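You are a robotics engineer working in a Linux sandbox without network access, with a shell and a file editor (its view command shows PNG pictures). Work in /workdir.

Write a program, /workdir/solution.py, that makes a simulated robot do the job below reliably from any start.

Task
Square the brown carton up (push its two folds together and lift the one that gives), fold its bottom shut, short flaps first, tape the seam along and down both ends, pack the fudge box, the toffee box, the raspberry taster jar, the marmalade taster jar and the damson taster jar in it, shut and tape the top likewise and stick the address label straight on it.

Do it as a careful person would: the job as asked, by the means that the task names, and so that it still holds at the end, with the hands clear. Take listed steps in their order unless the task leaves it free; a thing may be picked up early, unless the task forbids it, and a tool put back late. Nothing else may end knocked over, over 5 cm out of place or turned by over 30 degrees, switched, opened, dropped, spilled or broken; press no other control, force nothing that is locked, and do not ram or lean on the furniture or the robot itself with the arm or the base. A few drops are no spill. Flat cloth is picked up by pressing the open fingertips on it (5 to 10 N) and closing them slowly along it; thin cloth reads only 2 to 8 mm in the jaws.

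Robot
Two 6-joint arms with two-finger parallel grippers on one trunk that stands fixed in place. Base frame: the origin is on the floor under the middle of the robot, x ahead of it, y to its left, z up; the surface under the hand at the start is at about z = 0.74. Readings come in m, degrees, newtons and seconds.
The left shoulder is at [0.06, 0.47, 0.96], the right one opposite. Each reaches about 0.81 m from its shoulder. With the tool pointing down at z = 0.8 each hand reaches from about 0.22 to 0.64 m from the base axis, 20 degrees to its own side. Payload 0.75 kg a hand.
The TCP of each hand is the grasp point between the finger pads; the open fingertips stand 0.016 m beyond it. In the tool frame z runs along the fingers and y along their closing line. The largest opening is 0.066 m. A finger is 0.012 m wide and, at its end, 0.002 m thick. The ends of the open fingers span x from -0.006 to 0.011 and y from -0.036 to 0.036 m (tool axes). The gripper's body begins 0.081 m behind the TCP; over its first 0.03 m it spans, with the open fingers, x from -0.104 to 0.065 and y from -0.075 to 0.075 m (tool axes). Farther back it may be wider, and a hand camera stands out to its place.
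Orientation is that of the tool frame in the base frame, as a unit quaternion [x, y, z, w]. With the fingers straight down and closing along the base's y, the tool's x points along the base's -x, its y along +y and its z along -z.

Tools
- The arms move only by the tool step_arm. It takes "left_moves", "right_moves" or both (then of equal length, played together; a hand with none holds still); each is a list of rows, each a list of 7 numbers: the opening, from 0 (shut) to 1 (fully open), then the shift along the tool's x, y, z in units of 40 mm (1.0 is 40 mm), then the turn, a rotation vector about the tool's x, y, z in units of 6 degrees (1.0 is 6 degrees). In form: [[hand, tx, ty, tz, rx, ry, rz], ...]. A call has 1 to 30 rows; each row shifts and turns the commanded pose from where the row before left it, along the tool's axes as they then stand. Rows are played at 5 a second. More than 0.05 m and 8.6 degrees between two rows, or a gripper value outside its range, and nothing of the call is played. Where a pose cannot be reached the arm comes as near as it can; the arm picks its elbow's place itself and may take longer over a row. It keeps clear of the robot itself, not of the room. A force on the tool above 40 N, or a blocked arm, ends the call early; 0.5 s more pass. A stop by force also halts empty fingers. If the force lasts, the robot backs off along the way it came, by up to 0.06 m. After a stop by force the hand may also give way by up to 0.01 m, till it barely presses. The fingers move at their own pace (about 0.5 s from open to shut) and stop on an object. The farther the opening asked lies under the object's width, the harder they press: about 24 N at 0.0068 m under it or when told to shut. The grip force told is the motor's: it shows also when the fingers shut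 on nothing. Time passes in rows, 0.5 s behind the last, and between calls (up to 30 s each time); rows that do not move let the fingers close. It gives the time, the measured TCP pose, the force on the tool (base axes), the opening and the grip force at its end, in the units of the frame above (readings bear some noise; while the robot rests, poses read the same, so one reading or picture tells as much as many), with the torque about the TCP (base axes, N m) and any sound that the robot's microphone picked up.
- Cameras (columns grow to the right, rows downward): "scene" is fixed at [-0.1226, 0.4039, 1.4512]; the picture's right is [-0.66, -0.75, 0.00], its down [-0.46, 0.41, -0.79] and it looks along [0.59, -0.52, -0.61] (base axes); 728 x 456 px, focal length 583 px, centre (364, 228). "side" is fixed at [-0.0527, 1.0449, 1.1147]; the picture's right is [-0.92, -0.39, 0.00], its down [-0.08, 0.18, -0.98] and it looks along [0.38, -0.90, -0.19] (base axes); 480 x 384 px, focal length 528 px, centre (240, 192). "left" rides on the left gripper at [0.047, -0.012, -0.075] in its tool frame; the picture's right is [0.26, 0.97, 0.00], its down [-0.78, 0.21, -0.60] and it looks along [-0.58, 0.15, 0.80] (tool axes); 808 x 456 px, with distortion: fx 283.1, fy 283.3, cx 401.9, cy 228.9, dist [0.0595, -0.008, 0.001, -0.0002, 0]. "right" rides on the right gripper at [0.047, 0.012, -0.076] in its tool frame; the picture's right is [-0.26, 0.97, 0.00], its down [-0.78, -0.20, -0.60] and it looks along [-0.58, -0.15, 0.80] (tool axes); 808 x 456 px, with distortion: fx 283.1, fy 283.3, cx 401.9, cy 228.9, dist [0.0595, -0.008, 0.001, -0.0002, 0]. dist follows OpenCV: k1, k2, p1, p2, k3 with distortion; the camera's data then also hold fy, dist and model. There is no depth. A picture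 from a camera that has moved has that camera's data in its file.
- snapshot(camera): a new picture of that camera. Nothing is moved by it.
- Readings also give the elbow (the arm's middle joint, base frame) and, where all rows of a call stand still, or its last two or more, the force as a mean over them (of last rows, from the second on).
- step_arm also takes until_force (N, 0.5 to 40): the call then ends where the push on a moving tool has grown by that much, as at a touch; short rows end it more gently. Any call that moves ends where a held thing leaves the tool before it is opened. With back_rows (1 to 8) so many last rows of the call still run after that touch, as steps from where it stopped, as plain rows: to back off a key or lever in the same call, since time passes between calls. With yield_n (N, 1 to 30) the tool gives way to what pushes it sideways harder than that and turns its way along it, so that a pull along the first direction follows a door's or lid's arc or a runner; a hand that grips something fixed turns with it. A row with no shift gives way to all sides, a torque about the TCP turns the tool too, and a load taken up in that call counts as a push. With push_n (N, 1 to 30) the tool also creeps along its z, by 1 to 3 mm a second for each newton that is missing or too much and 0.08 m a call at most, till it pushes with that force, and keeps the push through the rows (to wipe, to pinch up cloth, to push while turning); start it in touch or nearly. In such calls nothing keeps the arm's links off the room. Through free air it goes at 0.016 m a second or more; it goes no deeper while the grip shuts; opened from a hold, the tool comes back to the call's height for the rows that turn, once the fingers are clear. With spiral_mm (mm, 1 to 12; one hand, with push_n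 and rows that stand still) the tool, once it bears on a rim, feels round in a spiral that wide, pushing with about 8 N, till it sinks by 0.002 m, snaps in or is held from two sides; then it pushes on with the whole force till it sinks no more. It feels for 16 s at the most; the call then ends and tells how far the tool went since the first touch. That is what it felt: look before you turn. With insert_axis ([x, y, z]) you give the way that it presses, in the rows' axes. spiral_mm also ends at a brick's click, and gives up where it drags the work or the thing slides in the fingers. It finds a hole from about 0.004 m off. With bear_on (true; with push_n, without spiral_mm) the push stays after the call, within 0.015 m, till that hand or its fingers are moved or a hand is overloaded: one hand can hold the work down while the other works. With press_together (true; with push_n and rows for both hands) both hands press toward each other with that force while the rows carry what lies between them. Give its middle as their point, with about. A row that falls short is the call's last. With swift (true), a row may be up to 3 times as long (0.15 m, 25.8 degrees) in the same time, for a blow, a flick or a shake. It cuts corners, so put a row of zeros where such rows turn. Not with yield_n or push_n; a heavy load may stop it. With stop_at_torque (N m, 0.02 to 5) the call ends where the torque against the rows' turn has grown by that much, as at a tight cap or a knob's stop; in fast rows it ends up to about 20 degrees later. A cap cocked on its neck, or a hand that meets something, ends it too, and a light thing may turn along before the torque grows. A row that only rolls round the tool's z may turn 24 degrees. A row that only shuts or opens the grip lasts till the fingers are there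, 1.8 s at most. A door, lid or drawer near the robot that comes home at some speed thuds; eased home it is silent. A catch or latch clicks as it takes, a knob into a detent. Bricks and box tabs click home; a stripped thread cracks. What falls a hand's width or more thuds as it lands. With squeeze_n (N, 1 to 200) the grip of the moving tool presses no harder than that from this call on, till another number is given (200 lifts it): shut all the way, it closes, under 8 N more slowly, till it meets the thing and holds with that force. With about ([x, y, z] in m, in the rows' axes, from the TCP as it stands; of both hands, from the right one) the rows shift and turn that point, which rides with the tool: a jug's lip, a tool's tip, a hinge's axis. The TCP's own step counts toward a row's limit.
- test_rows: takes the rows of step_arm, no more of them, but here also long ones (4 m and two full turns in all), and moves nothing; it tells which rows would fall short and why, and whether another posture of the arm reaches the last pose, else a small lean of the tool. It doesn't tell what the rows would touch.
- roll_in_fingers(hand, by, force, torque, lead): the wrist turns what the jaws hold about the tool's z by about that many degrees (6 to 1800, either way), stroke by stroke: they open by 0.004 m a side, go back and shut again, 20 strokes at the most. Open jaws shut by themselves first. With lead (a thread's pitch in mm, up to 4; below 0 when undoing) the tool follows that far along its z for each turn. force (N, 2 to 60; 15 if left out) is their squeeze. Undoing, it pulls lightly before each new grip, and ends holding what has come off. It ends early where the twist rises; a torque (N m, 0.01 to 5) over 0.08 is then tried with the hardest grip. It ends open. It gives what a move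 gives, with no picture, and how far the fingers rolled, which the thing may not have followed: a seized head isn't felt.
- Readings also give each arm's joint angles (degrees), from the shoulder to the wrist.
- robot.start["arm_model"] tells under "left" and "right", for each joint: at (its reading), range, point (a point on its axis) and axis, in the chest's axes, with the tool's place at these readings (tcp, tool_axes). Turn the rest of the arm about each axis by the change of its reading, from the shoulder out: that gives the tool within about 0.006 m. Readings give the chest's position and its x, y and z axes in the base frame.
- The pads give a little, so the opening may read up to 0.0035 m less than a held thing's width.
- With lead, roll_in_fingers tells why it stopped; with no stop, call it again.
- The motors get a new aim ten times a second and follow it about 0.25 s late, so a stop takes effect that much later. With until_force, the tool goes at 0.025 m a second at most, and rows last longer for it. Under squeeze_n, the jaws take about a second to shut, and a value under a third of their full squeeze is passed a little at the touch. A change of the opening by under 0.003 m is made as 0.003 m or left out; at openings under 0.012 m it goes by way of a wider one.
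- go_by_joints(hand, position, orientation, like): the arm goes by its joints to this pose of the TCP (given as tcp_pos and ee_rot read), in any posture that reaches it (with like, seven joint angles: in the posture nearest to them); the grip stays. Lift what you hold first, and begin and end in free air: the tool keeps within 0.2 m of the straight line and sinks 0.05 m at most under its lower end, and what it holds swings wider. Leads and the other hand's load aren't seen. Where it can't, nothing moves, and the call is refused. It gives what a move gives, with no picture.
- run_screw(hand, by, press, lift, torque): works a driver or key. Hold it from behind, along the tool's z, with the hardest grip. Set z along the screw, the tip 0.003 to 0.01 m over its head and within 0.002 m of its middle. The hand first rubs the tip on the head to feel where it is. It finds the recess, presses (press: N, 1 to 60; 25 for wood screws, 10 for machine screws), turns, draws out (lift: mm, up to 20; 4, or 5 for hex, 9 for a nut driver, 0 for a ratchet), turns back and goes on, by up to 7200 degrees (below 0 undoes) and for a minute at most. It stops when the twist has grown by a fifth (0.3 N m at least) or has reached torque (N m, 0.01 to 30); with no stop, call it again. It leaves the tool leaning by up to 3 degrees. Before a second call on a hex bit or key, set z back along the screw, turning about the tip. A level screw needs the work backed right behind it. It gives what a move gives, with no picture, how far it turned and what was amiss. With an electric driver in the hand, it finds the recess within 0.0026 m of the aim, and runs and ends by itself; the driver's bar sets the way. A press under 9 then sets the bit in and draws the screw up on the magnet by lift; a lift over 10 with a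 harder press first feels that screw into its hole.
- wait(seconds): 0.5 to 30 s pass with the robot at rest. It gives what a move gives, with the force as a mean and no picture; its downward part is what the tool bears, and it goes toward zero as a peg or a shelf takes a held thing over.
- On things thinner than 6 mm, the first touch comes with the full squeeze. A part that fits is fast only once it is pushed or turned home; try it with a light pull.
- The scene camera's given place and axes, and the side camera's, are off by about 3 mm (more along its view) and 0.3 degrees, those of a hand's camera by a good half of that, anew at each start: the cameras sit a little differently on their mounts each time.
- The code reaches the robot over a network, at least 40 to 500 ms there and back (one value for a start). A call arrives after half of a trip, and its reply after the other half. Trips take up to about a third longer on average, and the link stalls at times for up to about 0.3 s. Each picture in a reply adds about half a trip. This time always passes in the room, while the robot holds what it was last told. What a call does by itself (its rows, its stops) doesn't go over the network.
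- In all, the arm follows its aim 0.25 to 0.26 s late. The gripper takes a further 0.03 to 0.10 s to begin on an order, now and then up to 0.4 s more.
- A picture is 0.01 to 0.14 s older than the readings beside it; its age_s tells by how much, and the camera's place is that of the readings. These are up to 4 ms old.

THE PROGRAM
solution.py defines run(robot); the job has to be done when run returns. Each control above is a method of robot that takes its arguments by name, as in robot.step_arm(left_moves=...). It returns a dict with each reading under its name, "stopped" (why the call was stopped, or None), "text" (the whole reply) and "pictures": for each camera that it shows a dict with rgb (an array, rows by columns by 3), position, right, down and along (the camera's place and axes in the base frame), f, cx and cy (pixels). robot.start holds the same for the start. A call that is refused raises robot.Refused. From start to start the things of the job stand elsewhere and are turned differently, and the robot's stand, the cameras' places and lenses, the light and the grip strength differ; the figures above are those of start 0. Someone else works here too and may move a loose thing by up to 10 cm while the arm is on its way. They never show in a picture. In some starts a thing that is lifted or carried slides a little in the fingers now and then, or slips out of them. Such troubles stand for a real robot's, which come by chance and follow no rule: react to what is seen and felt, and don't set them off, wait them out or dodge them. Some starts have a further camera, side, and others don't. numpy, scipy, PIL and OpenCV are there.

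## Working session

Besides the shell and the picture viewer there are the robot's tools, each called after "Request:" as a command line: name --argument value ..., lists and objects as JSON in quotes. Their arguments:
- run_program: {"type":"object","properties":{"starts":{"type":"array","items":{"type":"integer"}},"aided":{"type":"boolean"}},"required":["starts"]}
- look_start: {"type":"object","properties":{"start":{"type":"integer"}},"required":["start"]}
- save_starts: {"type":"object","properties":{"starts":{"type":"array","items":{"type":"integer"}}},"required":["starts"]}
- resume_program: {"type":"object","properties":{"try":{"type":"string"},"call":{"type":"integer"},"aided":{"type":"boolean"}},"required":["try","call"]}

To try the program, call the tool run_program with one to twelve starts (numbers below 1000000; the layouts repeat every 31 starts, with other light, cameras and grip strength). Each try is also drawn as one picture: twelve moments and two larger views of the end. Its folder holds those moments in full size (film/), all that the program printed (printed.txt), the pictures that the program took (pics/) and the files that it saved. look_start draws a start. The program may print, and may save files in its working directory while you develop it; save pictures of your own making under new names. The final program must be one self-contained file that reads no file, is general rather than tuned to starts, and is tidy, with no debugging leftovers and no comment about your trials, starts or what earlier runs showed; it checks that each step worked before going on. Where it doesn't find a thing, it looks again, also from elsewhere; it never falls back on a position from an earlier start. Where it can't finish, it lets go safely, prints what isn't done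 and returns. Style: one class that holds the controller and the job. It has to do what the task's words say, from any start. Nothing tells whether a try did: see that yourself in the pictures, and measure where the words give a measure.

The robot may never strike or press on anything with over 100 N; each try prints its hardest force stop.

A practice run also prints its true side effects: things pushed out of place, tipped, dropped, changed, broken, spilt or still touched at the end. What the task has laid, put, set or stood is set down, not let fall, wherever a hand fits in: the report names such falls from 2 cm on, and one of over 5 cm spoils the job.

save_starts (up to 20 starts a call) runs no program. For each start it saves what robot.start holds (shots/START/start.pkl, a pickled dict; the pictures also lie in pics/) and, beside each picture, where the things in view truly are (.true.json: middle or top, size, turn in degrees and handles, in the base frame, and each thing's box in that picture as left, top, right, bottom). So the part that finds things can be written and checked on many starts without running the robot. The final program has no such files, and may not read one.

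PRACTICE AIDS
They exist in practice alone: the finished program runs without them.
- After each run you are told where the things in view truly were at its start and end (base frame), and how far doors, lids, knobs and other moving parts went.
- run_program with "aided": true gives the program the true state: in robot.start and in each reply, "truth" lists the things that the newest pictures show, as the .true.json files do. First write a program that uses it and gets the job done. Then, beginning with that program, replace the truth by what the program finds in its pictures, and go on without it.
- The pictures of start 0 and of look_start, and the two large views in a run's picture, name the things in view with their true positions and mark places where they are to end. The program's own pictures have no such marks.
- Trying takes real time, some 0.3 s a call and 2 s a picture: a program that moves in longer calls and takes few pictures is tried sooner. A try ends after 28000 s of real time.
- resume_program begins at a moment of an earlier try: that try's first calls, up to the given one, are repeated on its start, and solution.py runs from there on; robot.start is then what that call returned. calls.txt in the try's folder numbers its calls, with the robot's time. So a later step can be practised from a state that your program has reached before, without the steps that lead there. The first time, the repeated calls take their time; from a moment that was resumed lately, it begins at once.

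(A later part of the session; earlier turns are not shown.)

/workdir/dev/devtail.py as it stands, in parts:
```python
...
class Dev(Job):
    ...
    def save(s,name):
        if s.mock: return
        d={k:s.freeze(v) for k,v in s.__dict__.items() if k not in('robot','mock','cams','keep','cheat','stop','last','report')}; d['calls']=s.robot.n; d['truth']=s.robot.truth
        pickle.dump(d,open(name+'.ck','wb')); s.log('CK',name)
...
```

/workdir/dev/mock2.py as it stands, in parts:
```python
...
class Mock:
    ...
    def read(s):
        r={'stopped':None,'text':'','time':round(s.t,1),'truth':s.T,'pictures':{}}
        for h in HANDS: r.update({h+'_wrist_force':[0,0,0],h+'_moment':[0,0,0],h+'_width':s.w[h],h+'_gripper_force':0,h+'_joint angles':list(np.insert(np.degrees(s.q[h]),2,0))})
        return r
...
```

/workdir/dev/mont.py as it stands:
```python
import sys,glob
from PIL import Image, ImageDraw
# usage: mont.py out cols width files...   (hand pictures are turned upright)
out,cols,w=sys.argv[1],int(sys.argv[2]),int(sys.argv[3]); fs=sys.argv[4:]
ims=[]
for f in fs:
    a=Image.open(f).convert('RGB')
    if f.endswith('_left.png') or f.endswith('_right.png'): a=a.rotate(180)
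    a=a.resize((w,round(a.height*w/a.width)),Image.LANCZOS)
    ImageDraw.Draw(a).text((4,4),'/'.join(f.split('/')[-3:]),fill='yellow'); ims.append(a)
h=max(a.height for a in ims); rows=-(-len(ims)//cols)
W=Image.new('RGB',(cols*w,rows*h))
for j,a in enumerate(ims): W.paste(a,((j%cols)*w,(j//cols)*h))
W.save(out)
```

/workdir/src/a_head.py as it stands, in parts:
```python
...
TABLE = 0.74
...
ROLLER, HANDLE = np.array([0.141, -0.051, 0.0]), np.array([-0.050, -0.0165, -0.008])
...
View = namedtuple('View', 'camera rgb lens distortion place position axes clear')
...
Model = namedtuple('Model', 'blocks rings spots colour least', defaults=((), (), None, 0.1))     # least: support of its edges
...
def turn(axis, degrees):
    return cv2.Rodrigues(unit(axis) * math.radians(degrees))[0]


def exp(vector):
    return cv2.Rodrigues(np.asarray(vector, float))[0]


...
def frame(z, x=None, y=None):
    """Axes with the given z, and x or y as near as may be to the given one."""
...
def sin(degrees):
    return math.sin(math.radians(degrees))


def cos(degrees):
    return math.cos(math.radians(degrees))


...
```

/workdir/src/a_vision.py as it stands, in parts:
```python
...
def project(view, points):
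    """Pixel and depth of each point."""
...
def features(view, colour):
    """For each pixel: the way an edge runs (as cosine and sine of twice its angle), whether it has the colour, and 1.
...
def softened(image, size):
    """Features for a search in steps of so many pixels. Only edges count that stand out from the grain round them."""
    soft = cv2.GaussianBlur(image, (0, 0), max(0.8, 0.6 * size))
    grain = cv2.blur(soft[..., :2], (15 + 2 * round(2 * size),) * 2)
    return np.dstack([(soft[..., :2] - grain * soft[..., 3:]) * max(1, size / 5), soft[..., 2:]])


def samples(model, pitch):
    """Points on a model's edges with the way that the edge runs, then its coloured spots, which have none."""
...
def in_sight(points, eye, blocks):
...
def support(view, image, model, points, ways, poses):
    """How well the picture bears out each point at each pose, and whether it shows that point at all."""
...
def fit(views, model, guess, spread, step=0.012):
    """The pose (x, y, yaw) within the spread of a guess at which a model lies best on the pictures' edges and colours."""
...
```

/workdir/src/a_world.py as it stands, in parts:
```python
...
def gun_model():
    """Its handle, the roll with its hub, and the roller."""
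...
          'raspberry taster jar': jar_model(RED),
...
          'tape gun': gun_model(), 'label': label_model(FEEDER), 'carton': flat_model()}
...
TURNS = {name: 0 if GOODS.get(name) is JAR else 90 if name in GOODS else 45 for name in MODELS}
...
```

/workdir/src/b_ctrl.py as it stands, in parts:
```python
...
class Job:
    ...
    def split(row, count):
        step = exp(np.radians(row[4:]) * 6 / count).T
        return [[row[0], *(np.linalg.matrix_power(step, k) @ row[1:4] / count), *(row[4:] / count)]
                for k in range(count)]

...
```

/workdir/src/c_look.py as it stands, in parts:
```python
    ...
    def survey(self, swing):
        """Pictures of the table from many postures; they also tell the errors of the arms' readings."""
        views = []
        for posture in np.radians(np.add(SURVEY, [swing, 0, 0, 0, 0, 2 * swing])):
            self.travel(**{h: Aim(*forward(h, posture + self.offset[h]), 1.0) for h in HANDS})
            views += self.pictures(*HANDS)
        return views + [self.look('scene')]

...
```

```bash
cd /workdir
ls runs/067_start0/pics | grep -E "right.png|left.png"; ls runs/058_start0/pics runs/047_start0/pics runs/059_start0/pics runs/045_start0/pics | grep -E "right.png|:"; cat src/a_vision.py
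```

```text
244_right.png
300_left.png
301_right.png
runs/045_start0/pics:
297_right.png
runs/047_start0/pics:
276_right.png
runs/058_start0/pics:
462_right.png
510_right.png
runs/059_start0/pics:
656_right.png


def camera_axes(data):
    return Rotation.from_matrix(np.column_stack([data['right'], data['down'], data['along']])).as_matrix()


def project(view, points):
    """Pixel and depth of each point."""
    local = (points - view.position) @ view.axes
    xy = np.clip(local[..., :2] / np.maximum(local[..., 2:], 1e-3), -50, 50)
    square = np.minimum((xy * xy).sum(-1, keepdims=True), 3.0)
    k1, k2, p1, p2, _ = view.distortion
    xy = xy * (1 + square * (k1 + k2 * square) + 2 * (xy @ [p2, p1])[..., None]) + square * [p2, p1]
    return xy * np.diag(view.lens)[:2] + view.lens[:2, 2], local[..., 2]


def match_features(views):
    """For features seen in two views: the two views' numbers, and the rays in each camera's own frame."""
    sift, found = cv2.SIFT_create(1200, contrastThreshold=0.012), []
    for view in views:
        keys, marks = sift.detectAndCompute(cv2.cvtColor(view.rgb, cv2.COLOR_RGB2GRAY), view.clear)
        xy = cv2.undistortPoints(cv2.KeyPoint_convert(keys)[:, None], view.lens, view.distortion)[:, 0]
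        found.append((xy, np.sqrt(marks / marks.sum(1, keepdims=True))))
    rows = []
    for (i, (a, marks)), (j, (b, others)) in itertools.combinations(enumerate(found), 2):
        pairs = np.array([[*a[m.queryIdx], 1, *b[m.trainIdx], 1, i, j] for m, n in cv2.BFMatcher().knnMatch(marks, others, k=2)
                          if m.distance < 0.72 * n.distance])
        if len(pairs) >= 12:
            agree = cv2.findEssentialMat(pairs[:, 0:2], pairs[:, 3:5], np.eye(3), cv2.RANSAC, 0.999, 0.004)[1]
            if agree is not None and agree.sum() >= 10:
                rows += list(pairs[agree[:, 0] > 0][::1 + agree.sum() // 80])
    rows = np.array(rows).reshape(-1, 8)
    rays = [ray / np.linalg.norm(ray, axis=1, keepdims=True) for ray in (rows[:, 0:3], rows[:, 3:6])]
    return rows[:, 6].astype(int), rows[:, 7].astype(int), rays


def features(view, colour):
    """For each pixel: the way an edge runs (as cosine and sine of twice its angle), whether it has the colour, and 1.

    All four are zero where an arm is in the way."""
    rgb = cv2.GaussianBlur(view.rgb.astype(np.float32), (0, 0), 0.8)
    image = np.log(rgb + 15)
    image = 2.5 * image - 1.5 * image.mean(2, keepdims=True)
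    gx, gy = (cv2.Sobel(image, -1, dx, 1 - dx, scale=1 / 8) for dx in (1, 0))
    strength = (gx * gx + gy * gy).sum(2) + EDGE ** 2
    tinted = np.zeros_like(strength)
    if colour:
        hue, saturation, value = cv2.split(cv2.cvtColor(rgb / 255, cv2.COLOR_RGB2HSV))
        tinted = np.clip(np.minimum(saturation - colour.saturation[0], colour.saturation[1] - saturation) / 0.12 + 0.5, 0, 1)
        tinted *= (np.abs((hue - colour.hue + 180) % 360 - 180) <= colour.tolerance) & (value > colour.value)
    layers = [(gy * gy - gx * gx).sum(2) / strength, -2 * (gx * gy).sum(2) / strength, tinted, np.ones_like(tinted)]
    return np.dstack(layers) * view.clear[..., None]


def softened(image, size):
    """Features for a search in steps of so many pixels. Only edges count that stand out from the grain round them."""
    soft = cv2.GaussianBlur(image, (0, 0), max(0.8, 0.6 * size))
    grain = cv2.blur(soft[..., :2], (15 + 2 * round(2 * size),) * 2)
    return np.dstack([(soft[..., :2] - grain * soft[..., 3:]) * max(1, size / 5), soft[..., 2:]])


def samples(model, pitch):
    """Points on a model's edges with the way that the edge runs, then its coloured spots, which have none."""
    rows = [np.c_[np.reshape(model.spots, (-1, 3)), np.zeros((len(model.spots), 3))]]
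    for block, axis in itertools.product(model.blocks, range(3)):
        count = round(2 * block.half[axis] / pitch - 0.2)
        ticks = [(2 * np.arange(count) + 1) / max(count, 1) - 1 if k == axis else (-1, 1) for k in range(3)]
        points = block.centre + (np.stack(np.meshgrid(*ticks), -1).reshape(-1, 3) * block.half) @ block.R.T
        rows.append(np.c_[points, np.tile(block.R[:, axis], (len(points), 1))])
    for x, y, z, radius in model.rings:
        rows.append([[x + radius * cos(a), y + radius * sin(a), z, -sin(a), cos(a), 0]
                     for a in np.linspace(0, 360, max(12, round(6 * radius / pitch)), endpoint=False)])
    return np.hsplit(np.vstack(rows), 2)


def in_sight(points, eye, blocks):
    seen = np.ones(len(points), bool)
    for block in blocks:
        start, end = (points - block.centre) @ block.R, (eye - block.centre) @ block.R
        with np.errstate(divide='ignore', invalid='ignore'):
            cuts = (np.array([-1, 1])[:, None, None] * (block.half - 0.0002) - start) / (end - start)
        seen &= np.maximum(cuts.min(0).max(1), 0) > np.minimum(cuts.max(0).min(1), 1)
    return seen


def placed(points, poses, shift=1):
    """The points at each pose (x, y, yaw in radians)."""
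    x, y, yaw = poses.T[:, :, None].astype(np.float32)
    c, s, (px, py, pz) = np.cos(yaw), np.sin(yaw), points.T.astype(np.float32)
    return np.stack([c * px - s * py + x * shift, s * px + c * py + y * shift, pz + 0 * x], -1)


def support(view, image, model, points, ways, poses):
    """How well the picture bears out each point at each pose, and whether it shows that point at all."""
    x, y, yaw = np.median(poses, axis=0)
    seen = in_sight(points, spin(2, -yaw) @ (view.position - [x, y, 0]), model.blocks)
    result = np.zeros((2, len(poses), len(points)), np.float32)
    if seen.any():
        world = placed(points[seen], poses)
        pixels, depth = project(view, world)
        run = project(view, world + 0.002 * placed(ways[seen], poses, 0))[0] - pixels
        u, v = np.moveaxis(run / (np.linalg.norm(run, axis=-1, keepdims=True) + 1e-6), -1, 0)
        found = cv2.remap(image, pixels.astype(np.float32), None, cv2.INTER_LINEAR) * (depth > 0.03)[..., None]
        along = found[..., 0] * (u * u - v * v) + found[..., 1] * 2 * u * v
        result[:, :, seen] = np.where(ways[seen].any(1), along, found[..., 2]), found[..., 3]
    return result


def fit(views, model, guess, spread, step=0.012):
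    """The pose (x, y, yaw) within the spread of a guess at which a model lies best on the pictures' edges and colours."""
    images = [features(view, model.colour) for view in views]
    points, ways = samples(model, 0.01)
    scale = np.array([1, 1, 1 / np.sqrt((points[:, :2] ** 2).sum(1).mean())]) * (np.array(spread) > 0)
    guess, spread = (np.array([x, y, math.radians(yaw)]) for x, y, yaw in (guess, spread))

    def grid(about, counts):
        return about + np.array(list(itertools.product(*(range(-n, n + 1) for n in counts)))) * scale * step

    def rate(poses, doubt):
        """Mean support of the edges and of the spots; the less is shown, the less it counts."""
        borne, shown = sum(support(v, image, model, points, ways, poses) for v, image in zip(views, blurred)) @ parts
        return borne / (shown + doubt), shown
    groups, keep = [grid(guess, np.ceil(spread / (scale * step + 1e-9)).astype(int))], 20
    while True:
        points, ways = samples(model, max(0.008, 1.5 * step))
        parts = np.column_stack([part / max(1, part.sum()) for part in (ways.any(1), ~ways.any(1))])
        sizes = [v.lens[0, 0] * step / np.linalg.norm(v.position - [*np.median(groups[0], axis=0)[:2], TABLE]) for v in views]
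        blurred, found = [softened(image, size) for image, size in zip(images, sizes)], []
        for poses in groups:
            scores = np.concatenate([rate(part, 1)[0] @ [2, 1] for part in np.array_split(poses, 1 + len(poses) // 2000)])
            for _ in range(keep if len(groups) == 1 else 1):
                best = poses[scores.argmax()]
                found.append((scores.max(), best))
                scores[(np.abs(poses - best) <= 2.1 * scale * step).all(1)] = -np.inf
        found.sort(key=lambda pair: -pair[0])
        if step < 0.0005:
            break
        step, keep = step / 2, max(1, keep * 3 // 5)
        groups = [grid(pose, 2 * (scale > 0)) for _, pose in found[:keep]]
    best = found[0][1]
    ((edges, tint),), ((shown, _),) = rate(best[None], 0.01)
    return Fit(best[:2], math.degrees(best[2]), edges, tint, shown)


def believed(found, model):
    return found.shown > 0.4 and found.edges > model.least and (found.tint > 0.3 or not model.colour)


def likeliest(views, make, values, found):
    """The value for which the model made of it, lying as found, is best borne out by the pictures."""
    images, pose = [softened(features(v, None), 3) for v in views], np.r_[found.place, math.radians(found.yaw)]

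    def score(value):
        model = make(value)
        points, ways = samples(model, 0.008)
        borne, shown = sum(support(v, image, model, points, ways, pose[None]) for v, image in zip(views, images)).sum((1, 2))
        return borne - 0.1 * shown
    return max(values, key=score)


def top_view(views, points):
    """The colour at each of an array of points, as most pictures have it: hue, saturation and value."""
    layers = []
    for view in views:
        pixels, depth = project(view, points)
        shown = cv2.remap(view.clear, pixels.astype(np.float32), None, cv2.INTER_NEAREST) * (depth > 0.03) > 0
        layers.append(np.ma.array(cv2.remap(view.rgb, pixels.astype(np.float32), None, cv2.INTER_LINEAR), mask=np.dstack([~shown] * 3)))
    return cv2.split(cv2.cvtColor(np.ma.median(np.ma.stack(layers), axis=0).filled(0).astype(np.float32) / 255, cv2.COLOR_RGB2HSV))
```

```bash
cd /workdir; cat src/a_world.py src/c_look.py
```

```text
def slab(x, y, z):
    """An upright block with the given extents."""
    low, high = np.array([x, y, z], float).T
    return Block((low + high) / 2, np.eye(3), (high - low) / 2)


def moved(block, place, yaw, margin=0.0):
    R = turn(Z, yaw)
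    return Block(np.r_[place[:2], 0] + R @ block.centre, R @ block.R, block.half + margin)


def raised(model, by):
    return model._replace(blocks=[block._replace(centre=block.centre + Z * by) for block in model.blocks],
                          rings=[(x, y, z + by, radius) for x, y, z, radius in model.rings], spots=np.add(model.spots, Z * by))


def jar_model(colour):
    top, radius = TABLE + JAR.size[2], JAR.size[0] / 2
    return Model((), [(0, 0, top, radius)], [(0.013 * cos(a), 0.013 * sin(a), top) for a in range(0, 360, 60)], colour, 0.17)


def box_model(size, colour):
    x, y, top = size[0] / 2, size[1] / 2, TABLE + size[2]
    spots = [(a * (x - 0.008), b * (y - 0.006), top) for a in np.linspace(-1, 1, 5) for b in (-1, 1)]
    return Model([slab((-x, x), (-y, y), (TABLE, top))], (), spots, colour, 0.15)


def gun_model():
    """Its handle, the roll with its hub, and the roller."""
    x, y, top = 0.035, 0.0095, TABLE + 0.054
    spots = [(a, -0.0145, TABLE + 0.04) for a in np.linspace(-0.137, -0.037, 6)]
    spots += [(x + 0.026 * cos(a), y + 0.026 * sin(a), top) for a in range(0, 360, 60)]
    rings = [(x, y, top, 0.054), (x, y, top, 0.036), (0.144, -0.049, top, 0.012)]
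    return Model([slab((-0.15, -0.027), (-0.0255, -0.0035), (TABLE + 0.013, TABLE + 0.043))], rings, spots, RED, 0.14)


def label_model(height):
    x, y = np.array(LABEL) / 2
    spots = [(a, b, height) for a in np.linspace(-0.045, 0.045, 5) for b in (-0.033, 0.033)]
    return Model([slab((-x, x), (-y, y), (height - 0.0005, height))], (), spots, WHITE, 0.17)


def flat_model():
    """The flat carton's upper walls, a short and a long one, with their flaps."""
    half, blocks = (LENGTH + WIDTH) / 2, []
    for (a, b), top, flap, slot in (((half - WIDTH, half), 0.009, FLAP - 0.004, 0.003), ((-half, half - WIDTH), 0.012, FLAP, 0.001)):
        blocks.append(slab((-DEPTH / 2, DEPTH / 2), (a, b), (TABLE, TABLE + top)))
        blocks += [slab(sorted((s * DEPTH / 2, s * (DEPTH / 2 + flap))), (a + slot, b - slot), (TABLE, TABLE + top)) for s in (-1, 1)]
    spots = [(x, y, TABLE + 0.012) for x in np.linspace(-0.11, 0.11, 4) for y in np.linspace(-0.16, 0.16, 5)]
    return Model(blocks, (), spots, BROWN)


def tube_model(opened):
    """The carton lying on a long wall, with its short walls raised by so many degrees; its place is that of the upper wall."""
    up, reach = np.array([0, -cos(opened), sin(opened)]), DEPTH / 2 + FLAP
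    foot = np.array([0, WIDTH * cos(opened), TABLE + BOARD / 2])
    walls = [Block(foot + up * k * (WIDTH + BOARD), np.eye(3), np.array([reach, LENGTH / 2, BOARD / 2])) for k in (0, 1)]
    walls += [Block(foot + up * (WIDTH + BOARD) / 2 + Y * s * (LENGTH + BOARD) / 2, np.column_stack([X, up, np.cross(X, up)]),
                    np.array([reach - 0.004, WIDTH / 2, BOARD / 2])) for s in (-1, 1)]
    return Model(walls)


def carton_model(rim, flaps):
    """The standing carton: four walls, then its upper flaps, each folded in by its angle."""
    walls, leaves = [], []
    for name, (out, half, sunk) in FLAPS.items():
        side, width = np.cross(Z, out), (LENGTH + WIDTH) / 2 - half
        walls.append(Block(out * (half + BOARD / 2) + Z * (rim - sunk + TABLE) / 2, np.column_stack([out, side, Z]),
                           np.array([BOARD / 2, width + BOARD / 2, (rim - sunk - TABLE) / 2])))
        R = turn(-side, flaps[name]) @ walls[-1].R
        leaves.append(Block(out * (half + BOARD / 2) + Z * (rim - sunk) + R[:, 2] * FLAP / 2, R, np.array([BOARD / 2, width - 0.002, FLAP / 2])))
    return Model(walls + leaves)


RED, BROWN, WHITE = Colour(4, 12, (0.35, 2), 0.2), Colour(34, 12, (0.2, 0.72), 0.3), Colour(0, 180, (-1, 0.22), 0.55)
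MODELS = {'fudge box': box_model(GOODS['fudge box'].size, Colour(214, 16, (0.24, 2), 0.15)),
          'toffee box': box_model(GOODS['toffee box'].size, Colour(135, 30, (0.24, 2), 0.15)),
          'raspberry taster jar': jar_model(RED),
          'marmalade taster jar': jar_model(Colour(27, 9, (0.59, 2), 0.4)),
          'damson taster jar': jar_model(Colour(290, 30, (0.2, 2), 0.15)),
          'tape gun': gun_model(), 'label': label_model(FEEDER), 'carton': flat_model()}

# The room that each thing takes up, and how far it may be turned at the start.
BULK = {name: [slab(*np.outer(good.size[:2], [-0.5, 0.5]), (TABLE, TABLE + good.size[2]))] for name, good in GOODS.items()}
BULK['tape gun'] = [slab((-0.153, -0.02), (-0.03, -0.004), (TABLE, TABLE + 0.044)),
                    slab((0.06, 0.153), (-0.063, -0.015), (TABLE, TABLE + 0.058)),
                    *(moved(slab((-0.053, 0.053), (-0.022, 0.022), (TABLE, TABLE + 0.056)), (0.034, 0.0085), yaw) for yaw in range(0, 180, 45))]
BULK['label'] = [slab((-0.057, 0.0), (-0.038, 0.038), (FEEDER - 0.003, FEEDER)), slab((-0.03, 0.095), (-0.057, 0.057), (TABLE, FEEDER))]
BULK['carton'] = [slab((-0.127, 0.127), (-0.18, 0.18), (TABLE, TABLE + 0.012))]
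TURNS = {name: 0 if GOODS.get(name) is JAR else 90 if name in GOODS else 45 for name in MODELS}
FLARED = {'left': 0, 'right': 0, 'far': -50, 'near': -50}
UPRIGHT, UPSIDE_DOWN = TABLE + DEPTH + 0.002, TABLE + DEPTH + FLAP      # the height of the carton's rim

TUBE_GRIP = TABLE + 0.092       # the height at which it is clamped while it lies on a wall

# The part of the table that is searched, as points a centimetre apart.
GRID = np.stack(np.meshgrid(np.arange(0.19, 0.85, 0.01), np.arange(-0.7, 0.7, 0.01), TABLE, indexing='ij'), -1)[:, :, 0]

    # ---------------------------------------------------------------- looking

    def look(self, camera):
        """A new picture, with the arms masked out."""
        data = self.robot.snapshot(camera=camera)['pictures'][camera]
        lens = np.array([[data['f'], 0, data['cx']], [0, data.get('fy', data['f']), data['cy']], [0, 0, 1]])
        place = np.array(data['position']), camera_axes(data)
        if camera in HANDS:
            position, axes = self.mount[camera]
            R = place[1] @ axes.T
            place = inverse(camera, place[0] - R @ position, R)
            place = self.joints(camera) if place is None else place
        view = View(camera, data['rgb'], lens, np.array(data.get('dist', np.zeros(5)), float), place,
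                    *self.camera_pose(camera, place), None)
        return view._replace(clear=self.unhidden(view))

    def camera_pose(self, camera, place):
        """A camera's true position and axes, from its given place or from its arm's joint readings."""
        error = self.mount_error[camera]
        if camera not in HANDS:
            return place[0] + error[:3], exp(error[3:]) @ place[1]
        (p, R), (position, axes) = forward(camera, place + self.offset[camera]), self.mount[camera]
        return p + R @ (position + error[:3]), R @ exp(error[3:]) @ axes

    def unhidden(self, view):
        """The pixels that no arm covers."""
        clear = np.ones(view.rgb.shape[:2], np.uint8)
        for hand in HANDS:
            p, R, joints, _ = linkage(hand, self.joints(hand) + self.offset[hand])
            parts = [p + part @ R.T for part in finger_shapes(self.width(hand)) + [self.load[hand]]]
            if hand != view.camera:
                cube = shell(*[(-0.04, 0.04)] * 3, 1)
                parts += [p + part @ R.T for part in HAND_PARTS]
                parts += [np.vstack([a + (b - a) * t + cube for t in np.linspace(0, 1, 6)])
                          for a, b in ((joints[1], joints[2]), (joints[2], joints[3]))]
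            for part in parts:
                pixels, depth = project(view, part)
                if (depth > 0.01).sum() > 2:
                    cv2.fillConvexPoly(clear, cv2.convexHull(pixels[depth > 0.01].astype(np.int32)), 0)
        return cv2.erode(clear, np.ones((15, 15), np.uint8))

    def pictures(self, *cameras):
        """Lets the arms come to rest first."""
        self.follow({h: [self.aim[h]] for h in HANDS if h in cameras})
        return [self.look(camera) for camera in cameras]

    def survey(self, swing):
        """Pictures of the table from many postures; they also tell the errors of the arms' readings."""
        views = []
        for posture in np.radians(np.add(SURVEY, [swing, 0, 0, 0, 0, 2 * swing])):
            self.travel(**{h: Aim(*forward(h, posture + self.offset[h]), 1.0) for h in HANDS})
            views += self.pictures(*HANDS)
        return views + [self.look('scene')]

    def calibrate(self, views):
        """Finds the joint offsets and camera mounts with which the rays to matched features meet."""
        first, second, rays = match_features(views)
        if len(first) < 300:
            raise Mishap('the cameras show too little to calibrate the arms')

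        def misses(x):
            for h, values in zip(HANDS, x[:24].reshape(2, 12)):
                self.offset[h], self.mount_error[h] = values[:6] * JOINT_ERROR, values[6:] * MOUNT_ERROR
            self.mount_error['scene'] = x[24:] * MOUNT_ERROR * 1.7
            positions, axes = map(np.array, zip(*(self.camera_pose(v.camera, v.place) for v in views)))
            a, b = (np.einsum('nij,nj->ni', axes[index], ray) for index, ray in zip((first, second), rays))
            u, w = (np.cross(positions[second] - positions[first], ray) for ray in (a, b))
            return np.r_[(u * b).sum(1) / np.sqrt((u * u + w * w).sum(1)) * 283, x * 0.5]
        x = np.zeros(30)
        for pixels in (10, 3, 1, 0.5):
            x = least_squares(misses, x, loss='cauchy', f_scale=pixels, max_nfev=12).x
        if np.median(np.abs(misses(x))) > 0.6:
            raise Mishap('the pictures do not agree with the arms')
        self.aim = {h: Aim(*self.pose(h), 1.0) for h in HANDS}
        return [v._replace(**dict(zip(('position', 'axes'), self.camera_pose(v.camera, v.place)))) for v in views]

    def study(self):
        """Calibrates the arms and finds the things; it looks again from other postures where that fails."""
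        self.blocks['unknown'] = [slab((0.25, 0.75), (-0.6, 0.6), (TABLE, 0.86)), slab((0.69, 1), (-0.7, 0.7), (TABLE, 1.1))]
        views = self.calibrate(self.survey(self.random.uniform(-8, 0) if self.offset['left'].any() else 0))
        for name, model in MODELS.items():
            found = fit(views, model, (0.47, 0, 0), (0.25, 0.55, TURNS[name]), 0.022 if name == 'carton' else 0.016)
            self.check(believed(found, model), f'the {name} is nowhere to be seen')
            self.record(name, found.place, found.yaw)
        self.map_table(views)
        del self.blocks['unknown']

    def map_table(self, views):
        """Notes how much bare table there is round each point of the grid, and where the leaflet stands."""
        hue, saturation, value = colours = top_view(views, GRID)
        usual = [np.median(channel) for channel in colours]
        bare = (np.abs(hue - usual[0]) < 8) & (np.abs(saturation - usual[1]) < 0.13) & (value > 0.55 * usual[2])
        bare |= gap(GRID.reshape(-1, 3), [self.blocks[name][0] for name in GOODS]).reshape(bare.shape) < 0.04
        self.room = cv2.distanceTransform(np.pad(cv2.medianBlur(bare.astype(np.uint8), 3), 1), cv2.DIST_L2, 5)[1:-1, 1:-1] * 0.01
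        white = (saturation < 0.22) & (value > 0.75 * usual[2]) & (GRID[..., 0] > 0.6)
        count, patches = cv2.connectedComponents(cv2.morphologyEx(white.astype(np.uint8), cv2.MORPH_OPEN, np.ones((3, 3))))
        if count > 1:
            patch = patches == 1 + np.bincount(patches.ravel())[1:].argmax()
            foot = GRID[patch.argmax(0), np.arange(patch.shape[1])][patch.any(0)]
            foot = foot[foot[:, 0] < np.percentile(foot[:, 0], 30) + 0.04]
            slope, _, _, _ = theilslopes(foot[:, 0], foot[:, 1])
            y = (foot[0, 1] + foot[-1, 1]) / 2
            self.record_leaflet((np.percentile(foot[:, 0] - slope * (foot[:, 1] - y), 30) - 0.005, y), -math.degrees(slope), np.ptp(foot[:, 1]))

    def record_leaflet(self, foot, yaw, width):
        """It leans back from its foot."""
        R, half = turn(Y, 16), np.array([0.05, width / 2, 0.16])
        self.blocks['leaflet'] = [moved(Block(Z * TABLE + R @ (half * [1, 0, 1]), R, half), foot, yaw)]

    def record(self, name, place, yaw):
        self.places[name] = np.array(place[:2]), yaw
        self.blocks[name] = [moved(block._replace(centre=block.centre + Z * self.underlay(name, place)), place, yaw) for block in BULK[name]]

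    def on_flat(self, places, margin=0.0):
        """Which of the places lie on the carton while it is flat."""
        if self.opened or 'carton' not in self.places:
            return False
        place, yaw = self.places['carton']
        return (np.abs((places - place) @ turn(Z, yaw)[:2, :2]) < BULK['carton'][0].half[:2] - margin).all(-1)

    def underlay(self, name, place):
        return 0.011 if name in GOODS and self.on_flat(place) else 0.0

    def record_carton(self, rim, yaw, **flaps):
        self.rim, self.yaw, self.flaps = np.array(rim), yaw, {**self.flaps, **flaps}
        self.blocks['carton'] = [moved(block, rim, yaw, 0.004) for block in carton_model(rim[2], self.flaps).blocks]

    def view_aims(self, hands, target, bearing, distance):
        """Clear postures near the present ones in which each hand's camera sees the target between the fingers."""
        aims, other = {}, None
        for hand in hands:
            sight, here = frame([-0.34, 0.09 * SIDE[hand], 0.94], x=X), self.solve(hand, self.aim[hand])
            out, options = unit((target - shoulder(hand)) * [1, 1, 0]), []
            for aside, slope, roll in itertools.product((0, -25, 25), (52, 66), range(0, 360, 30)):
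                look = turn(Z, bearing + aside) @ out * cos(slope) - Z * sin(slope)
                R = turn(look, roll) @ frame(look, x=Z) @ sight.T
                aim = Aim(target - look * distance - R @ self.mount[hand][0], R, 1.0)
                q = inverse(hand, aim.p, R)
                clear = self.clearance(hand, q, other=other) if leeway(q) > 4 else 0
                if clear > 0.01:
                    options.append((min(clear / 0.04, 1) - 0.1 * np.linalg.norm(q - here) - (abs(aside) + slope) / 200, aim, q))
            if options:
                _, aims[hand], other = max(options, key=lambda option: option[0])
        return aims

    def find(self, name, model, target, yaw, turns, hands, from_here=False):
        """Looks for a thing near where it was, from one side after another; gives its fit and the pictures."""
        for bearing in (None,) * from_here + (0, 40, -40):
            if bearing is not None:
                aims = self.view_aims(hands, target, bearing, 0.3 if name in GOODS else 0.34)
                if not aims:
                    continue
                self.travel(**aims)
            views, reach = self.pictures(*hands, 'scene'), 0.11 if not bearing else 0.22
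            found = fit(views, model, (*target[:2], yaw), (reach, reach, turns))
            if believed(found, model) and fit(views[:-1], model, (*found.place, found.yaw), (0, 0, 0), 0).shown > 0.2:
                return found, views
        raise Mishap(f'the {name} is nowhere to be seen')

    def locate(self, name, *hands, from_here=False):
        """Finds a thing again; tells how far it is from where it was."""
        place, yaw = self.places[name]
        target = np.r_[place, self.blocks[name][0].centre[2]]
        found, _ = self.find(name, raised(MODELS[name], self.underlay(name, place)), target, yaw if name not in GOODS else 0, TURNS[name], hands, from_here)
        self.record(name, found.place, found.yaw)
        return np.linalg.norm(found.place - place)

    def locate_carton(self, *flaps):
        """Finds the standing carton again, and the angles of the flaps named."""
        height = self.rim[2]
        found, views = self.find('carton', carton_model(height, self.flaps), self.rim - Z * 0.02, self.yaw, 20, HANDS)
        for flap in flaps:
            self.flaps[flap] = likeliest(views, lambda angle: carton_model(height, {**self.flaps, flap: angle}), range(-75, 96, 5), found)
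        if flaps:
            found = fit(views, carton_model(height, self.flaps), (*found.place, found.yaw), (0.006, 0.006, 3), 0.004)
        self.record_carton(np.r_[found.place, height], found.yaw)
```

```bash
cd /workdir; python3 dev/mont.py pics/a.png 2 808 runs/067_start0/pics/301_right.png runs/058_start0/pics/510_right.png runs/067_start0/pics/253_scene.png runs/067_start0/pics/244_right.png 2>&1 | tail -1; ls runs/067_start0/pics | head -8
```

```text
241_scene.json
241_scene.png
244_right.json
244_right.png
245_scene.json
245_scene.png
253_scene.json
253_scene.png
```

View /workdir/pics/a.png

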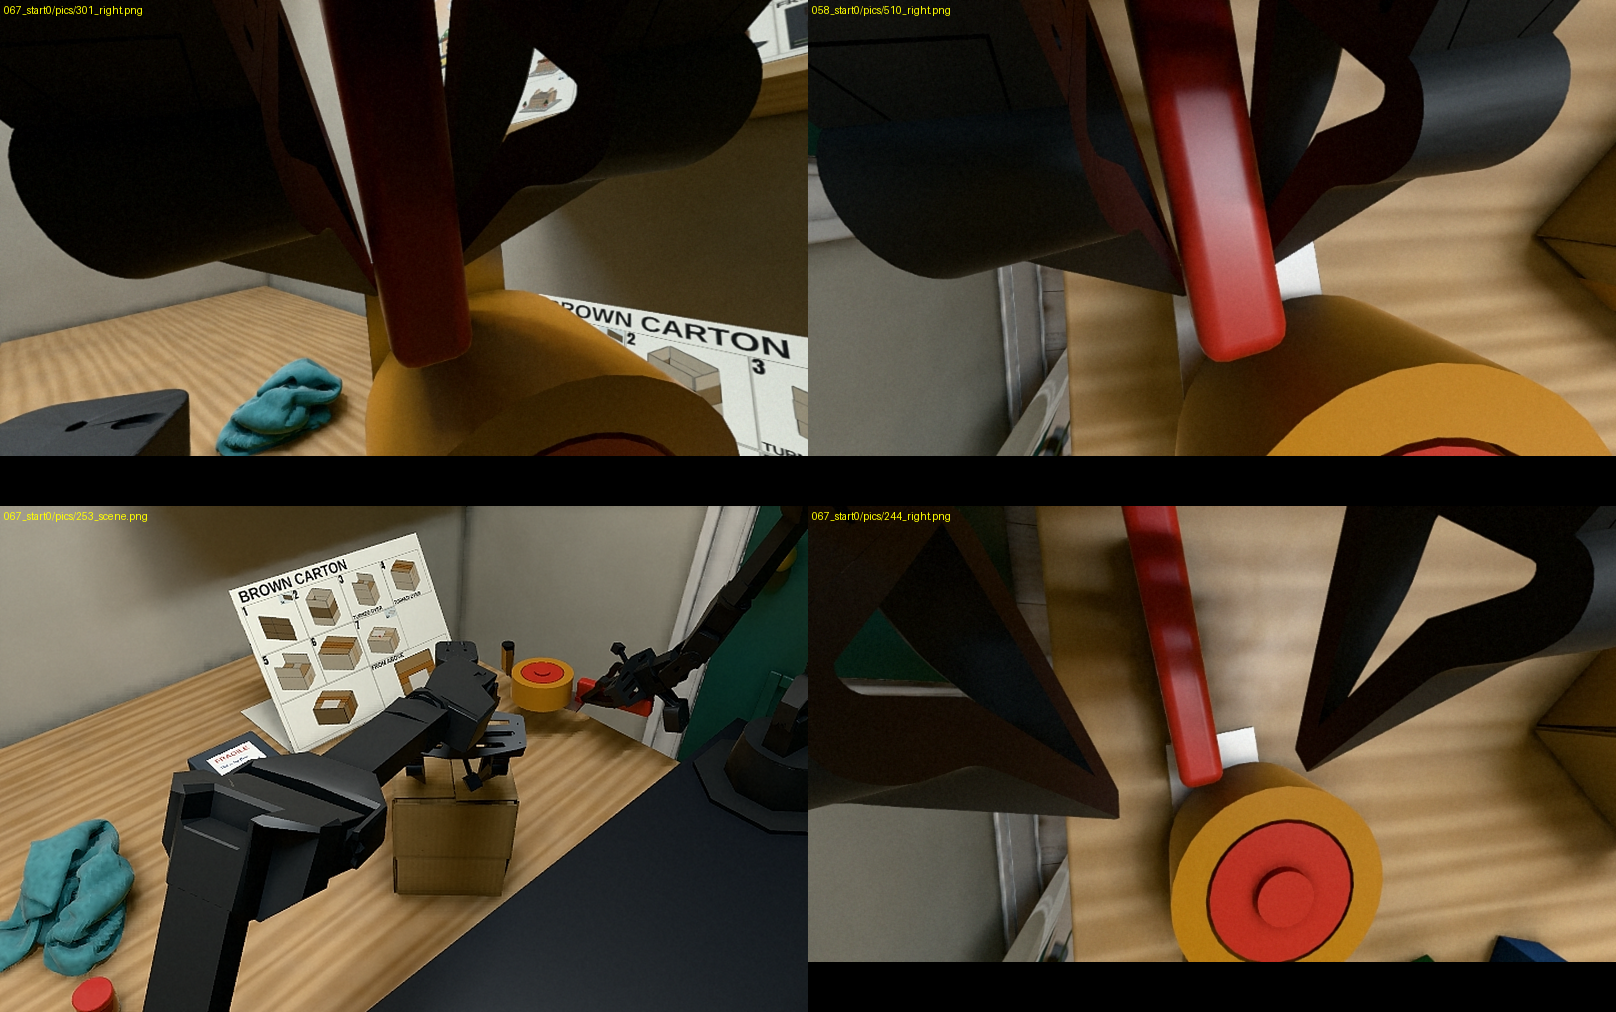

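```bash
cd /workdir; export OMP_NUM_THREADS=1 OPENBLAS_NUM_THREADS=1; cat > dev/seat.py <<'EOF'
import sys,json,pickle,glob,time
exec(''.join(open(f).read() for f in sorted(glob.glob('/workdir/src/a_*.py'))))
from PIL import Image
from scipy.optimize import minimize
ck=pickle.load(open('/workdir/runs/066_start0/5.ck','rb')); pos,ax=ck['mount']['right']; e=ck['mount_error']['right']
def load(f):
    d=json.load(open(f[:-4]+'.json')); rgb=np.array(Image.open(f).convert('RGB'))
    lens=np.array([[d['f'],0,d['cx']],[0,d.get('fy',d['f']),d['cy']],[0,0,1]])
    return View('right',rgb,lens,np.array(d['dist'],float),None,pos+e[:3],exp(e[3:])@ax,np.ones(rgb.shape[:2],np.uint8))
def seat(x):
    R=turn(X,x[3])@frame([sin(x[0]),0,-cos(x[0])],x=X).T
    return R, np.array([0,x[4] if len(x)>4 else 0,0])*0.001-R@(HANDLE+[0.003+x[1]*0.001,0.002,TABLE+0.029+x[2]*0.001])
def draw(v,m,x):
    R,t=seat(x); l=v._replace(position=R.T@(v.position-t),axes=R.T@v.axes); P,W=samples(m,0.003); P=P[W.any(1)]; P=P[in_sight(P,l.position,m.blocks)]
    im=(255*(v.rgb/255.)**0.6).astype(np.uint8); px,d=project(l,P)
    for p in px[d>0.02]: cv2.circle(im,tuple(int(round(a)) for a in p),1,(0,255,255),-1)
    return im
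def measure(v,m,starts=(37,43,49,55),n=4):
    im=features(v,None); P,W=samples(m,0.004); k=W.any(1); P,W=P[k],W[k]
    def cost(x,image):
        R,t=seat(x); l=v._replace(position=R.T@(v.position-t),axes=R.T@v.axes)
        b,s=support(l,image,m,P,W,np.zeros((1,3))).sum((1,2)); return -b/(s+10)
    out=[]; ims=[softened(im,s) for s in (16,8,3)]
    for p in starts:
        x=np.r_[p,np.zeros(n-1)]
        for image,st in zip(ims,(3,1.5,0.7)):
            r=minimize(cost,x,args=(image,),method='Nelder-Mead',options=dict(initial_simplex=x+np.vstack([np.zeros(n),np.eye(n)*st]),xatol=0.1,fatol=1e-3)); x=r.x
        out.append((r.fun,x))
    return out
if __name__=='__main__':
    m=gun_model(); ims=[]
    for f in sys.argv[1:]:
        v=load(f); t0=time.time(); o=measure(v,m); print(f,round(time.time()-t0,1),[(round(a,2),x.round(1).tolist()) for a,x in o]); ims.append(draw(v,m,min(o,key=lambda a:a[0])[1]))
    Image.fromarray(np.hstack(ims)).save('/workdir/pics/a.png')
EOF
python3 dev/seat.py runs/067_start0/pics/301_right.png runs/058_start0/pics/510_right.png
```

```text
runs/067_start0/pics/301_right.png 0.4 [(np.float64(-0.24), [45.5, -1.0, 0.1, -1.9]), (np.float64(-0.24), [45.1, -1.2, 0.3, -2.0]), (np.float64(-0.24), [45.1, -1.2, 0.3, -2.0]), (np.float64(-0.24), [45.1, -1.1, 0.3, -2.0])]
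runs/058_start0/pics/510_right.png 0.5 [(np.float64(-0.17), [38.6, -4.4, -0.8, -1.6]), (np.float64(-0.2), [45.2, -1.1, -2.0, 6.0]), (np.float64(-0.2), [44.9, -1.2, -1.8, 6.0]), (np.float64(-0.17), [38.5, -4.8, -0.5, -1.7])]
```

View /workdir/pics/a.png

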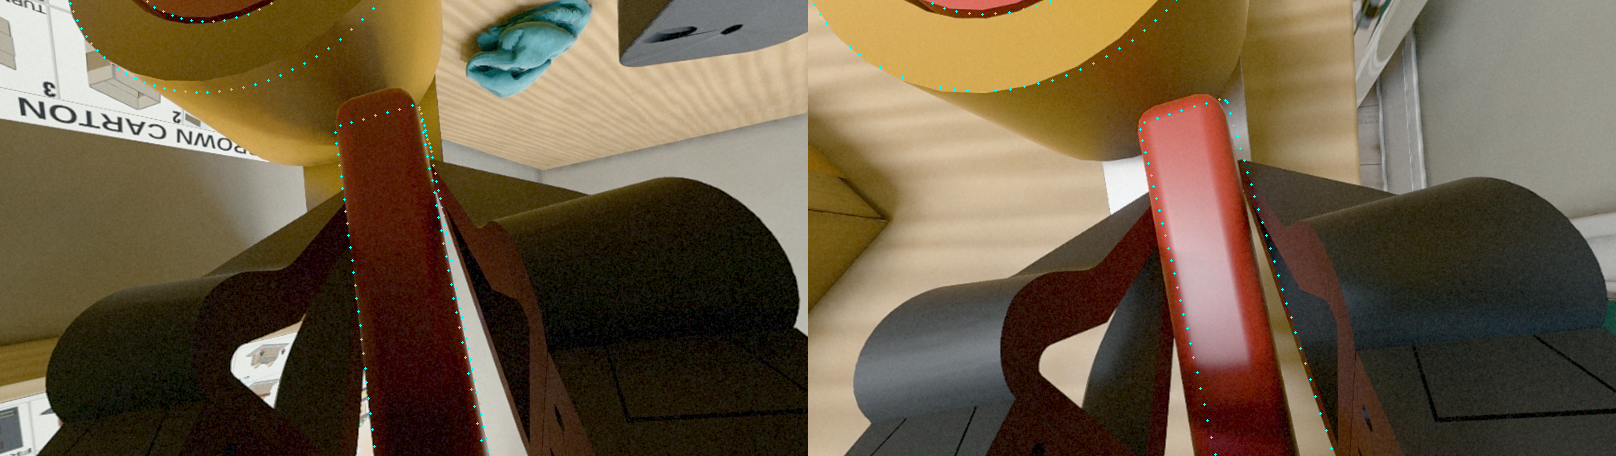

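```bash
cd /workdir; export OMP_NUM_THREADS=1 OPENBLAS_NUM_THREADS=1; cat > /tmp/gm.py <<'EOF'
import sys; sys.argv=['x']; sys.path.insert(0,'/workdir/dev')
from seat import *
np.set_printoptions(suppress=True,precision=1,linewidth=200)
for run,fs in (('066_start0',['survey','find0211','find0338']),('066_start24',['survey']),('063_start6',['survey']),('063_start12',['survey'])):
    V=[]
    for f in fs[:2]:
        d=pickle.load(open(f'/workdir/runs/{run}/{f}.views','rb')); V+=[View(*v) for v in d['views']]
    m=gun_model(); F=fit(V,m,(0.45,-0.43,0),(0.12,0.12,30))
    V=[v for v in V if fit([v],m,(*F.place,F.yaw),(0,0,0),0).shown>0.3]
    I=[[softened(features(v,None),s) for v in V] for s in (4,1)]
    pose=np.array([[*F.place,math.radians(F.yaw)]])
    def opt(make,x,st):
        x=np.array(x,float)
        for ims in I:
            def cost(x):
                P,W=make(x*0.001); b,s=sum(support(v,i,Model(()),P,W,pose) for v,i in zip(V,ims)).sum((1,2)); return -b/(s+5)
            r=minimize(cost,x,method='Nelder-Mead',options=dict(initial_simplex=x+np.vstack([np.zeros(len(x)),np.eye(len(x))*st]),xatol=0.05,fatol=1e-4)); x=r.x
        return x,round(r.fun,2)
    A=np.radians(np.arange(0,360,10)); ring=lambda x:(np.c_[x[0]+x[3]*np.cos(A),x[1]+x[3]*np.sin(A),0*A+TABLE+x[2]],np.c_[-np.sin(A),np.cos(A),0*A])
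    def rect(x):
        t=np.linspace(x[0]+0.004,x[1]-0.004,20); u=np.linspace(x[2]+0.004,x[3]-0.004,6); z=TABLE+x[4]
        return np.array([[a,y,z] for a in t for y in x[2:4]]+[[a,b,z] for b in u for a in x[:2]]),np.array([[1.,0,0]]*40+[[0,1.,0]]*12)
    print(run,len(V),F.place*1000,round(F.yaw,1),'outer',*opt(ring,[35,9.5,54,54],1.5),'inner',*opt(ring,[35,9.5,54,37],1.5),'roller',*opt(ring,[144,-49,54,12],1.5),'handle',*opt(rect,[-150,-25,-25.5,-3.5,42],1.5))
EOF
python3 /tmp/gm.py
```

```text
066_start0 11 [ 427.1 -454.4] 10.3 outer [34.8 10.7 54.4 53.6] -0.49 inner [34.6 10.5 54.7 36.3] -0.52 roller [139.2 -50.6  56.9  10.6] -0.65 handle [-153.9  -24.7  -24.9   -4.7   44.5] -0.41
066_start24 9 [ 420.  -449.5] 8.7 outer [36.  10.3 50.7 53.9] -0.46 inner [35.3  9.6 49.9 36.3] -0.51 roller [140.3 -51.6  51.   10.6] -0.7 handle [-151.3  -27.3  -23.2   -7.    41.2] -0.41
063_start6 8 [ 449.3 -498.2] 14.3 outer [35.1 11.6 56.  53.4] -0.49 inner [34.5 11.  55.6 36.3] -0.56 roller [138.9 -49.2  57.4  10.4] -0.64 handle [-154.7  -26.1  -23.5   -5.8   45.7] -0.46
063_start12 9 [ 443.3 -331.4] 14.5 outer [36.1 10.5 52.8 53.4] -0.47 inner [35.5 10.  52.2 35.2] -0.52 roller [139.9 -50.6  52.7  10. ] -0.65 handle [-152.6  -24.5  -23.8   -6.3   43.2] -0.43
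```

```bash
cd /workdir; export OMP_NUM_THREADS=1 OPENBLAS_NUM_THREADS=1; grep -h "touched" runs/06[456]*/log.txt | cut -c1-120; cat > /tmp/dz.py <<'EOF'
import sys; sys.argv=['x']; sys.path.insert(0,'/workdir/dev')
from seat import *
np.set_printoptions(suppress=True,precision=1,linewidth=200)
TN={'tape gun':'red tape gun','label':'address label'}
for f in sorted(glob.glob('/workdir/runs/06[3-6]*/survey.views')):
    d=pickle.load(open(f,'rb')); V=[View(*v) for v in d['views']]; out=[]; t0=time.time()
    I=[[softened(features(v,None),s) for v in V] for s in (4,1)]
    for n,m in MODELS.items():
        if n=='carton': continue
        t=d['truth'].get(TN.get(n,n)); g=(*t['centre'][:2],t['yaw']%180-90 if n=='label' else t['yaw']) if t else (0.45,-0.43,0)
        F=fit(V,m,g,(0.012,0.012,TURNS[n] and 4) if t else (0.12,0.12,30),0.004 if t else 0.012)
        P,W=samples(m,0.005); k=W.any(1); P,W=P[k],W[k]
        use=[i for i,v in enumerate(V) if support(v,I[0][i],m,P,W,np.array([[*F.place,math.radians(F.yaw)]]))[1].mean()>0.2]
        x=np.zeros(3)
        for ims in I:
            def cost(x):
                b,s=sum(support(V[i]._replace(position=V[i].position-Z*x[2]*0.001),ims[i],m,P,W,np.array([[*(F.place+x[:2]*0.001),math.radians(F.yaw)]])) for i in use).sum((1,2)); return -b/(s+5)
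            r=minimize(cost,x,method='Nelder-Mead',options=dict(initial_simplex=x+np.vstack([np.zeros(3),np.eye(3)*2]),xatol=0.1,fatol=1e-3)); x=r.x
        out.append(f'{n[:3]} {x[2]:.1f}({len(use)})')
    print(f.split('/')[-2],*out,round(time.time()-t0))
EOF
python3 /tmp/dz.py
```

```text
693 882s touched l[380,115,741] b[-4,1,-4] r[385,-277,745] b[1,1,-4] | w=2 c[376,-2,742] y-88 t0 
114 167s touched l[379,114,741] b[-3,1,-4] r[386,-275,746] b[-3,-2,-5] | w=2 c[375,-2,742] y-89 t0 
116 169s touched l[375,118,740] b[-3,0,-3] r[391,-274,745] b[-4,1,-4] | w=2 c[374,1,742] y-88 t0 
316 415s touched l[370,119,737] b[0,0,0] r[367,-272,743] b[-2,-2,-2] | w=2 c[370,-1,742] y-90 t0 
355 471s touched l[374,116,737] b[1,0,0] r[372,-275,743] b[-1,-1,-1] | w=2 c[376,-4,742] y-90 t0 
394 527s touched l[375,119,737] b[0,-1,0] r[374,-274,743] b[-1,-1,-2] | w=2 c[376,-2,742] y-89 t0 
063_start0 fud 0.4(14) tof 0.9(13) ras -2.2(7) mar -3.1(12) dam -2.7(8) tap 1.9(9) lab -0.8(15) 21
063_start12 fud -2.4(14) tof -2.6(15) ras -2.6(9) mar -1.0(11) dam -2.5(7) tap -1.8(9) lab -2.3(13) 19
063_start20 fud -0.7(14) tof -0.8(13) ras -0.7(9) mar 0.4(8) dam -1.0(11) tap -0.5(11) lab 0.5(13) 17
063_start6 fud 3.0(14) tof 3.0(13) ras 0.0(7) mar 1.2(10) dam 1.0(11) tap 1.1(8) lab 2.3(14) 17
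064_start0 fud 0.3(14) tof 1.0(13) ras -2.1(8) mar -1.9(14) dam -1.7(11) tap 2.5(9) lab 0.0(15) 18
065_start0 fud 0.4(14) tof 1.2(13) ras -2.2(8) mar -1.7(14) dam -1.7(11) tap 2.6(9) lab 0.2(15) 18
065_start24 fud -3.4(14) tof -4.8(15) ras -2.4(7) mar -3.2(9) dam -3.5(9) tap -3.1(9) lab -3.1(14) 18
066_start0 fud -0.6(14) tof 0.4(13) ras -2.5(8) mar -2.6(14) dam -2.2(11) tap 1.7(9) lab -0.7(15) 17
066_start24 fud -3.5(13) tof -4.5(14) ras -2.7(6) mar -3.1(11) dam -3.4(9) tap -3.6(9) lab -2.5(14) 18
```

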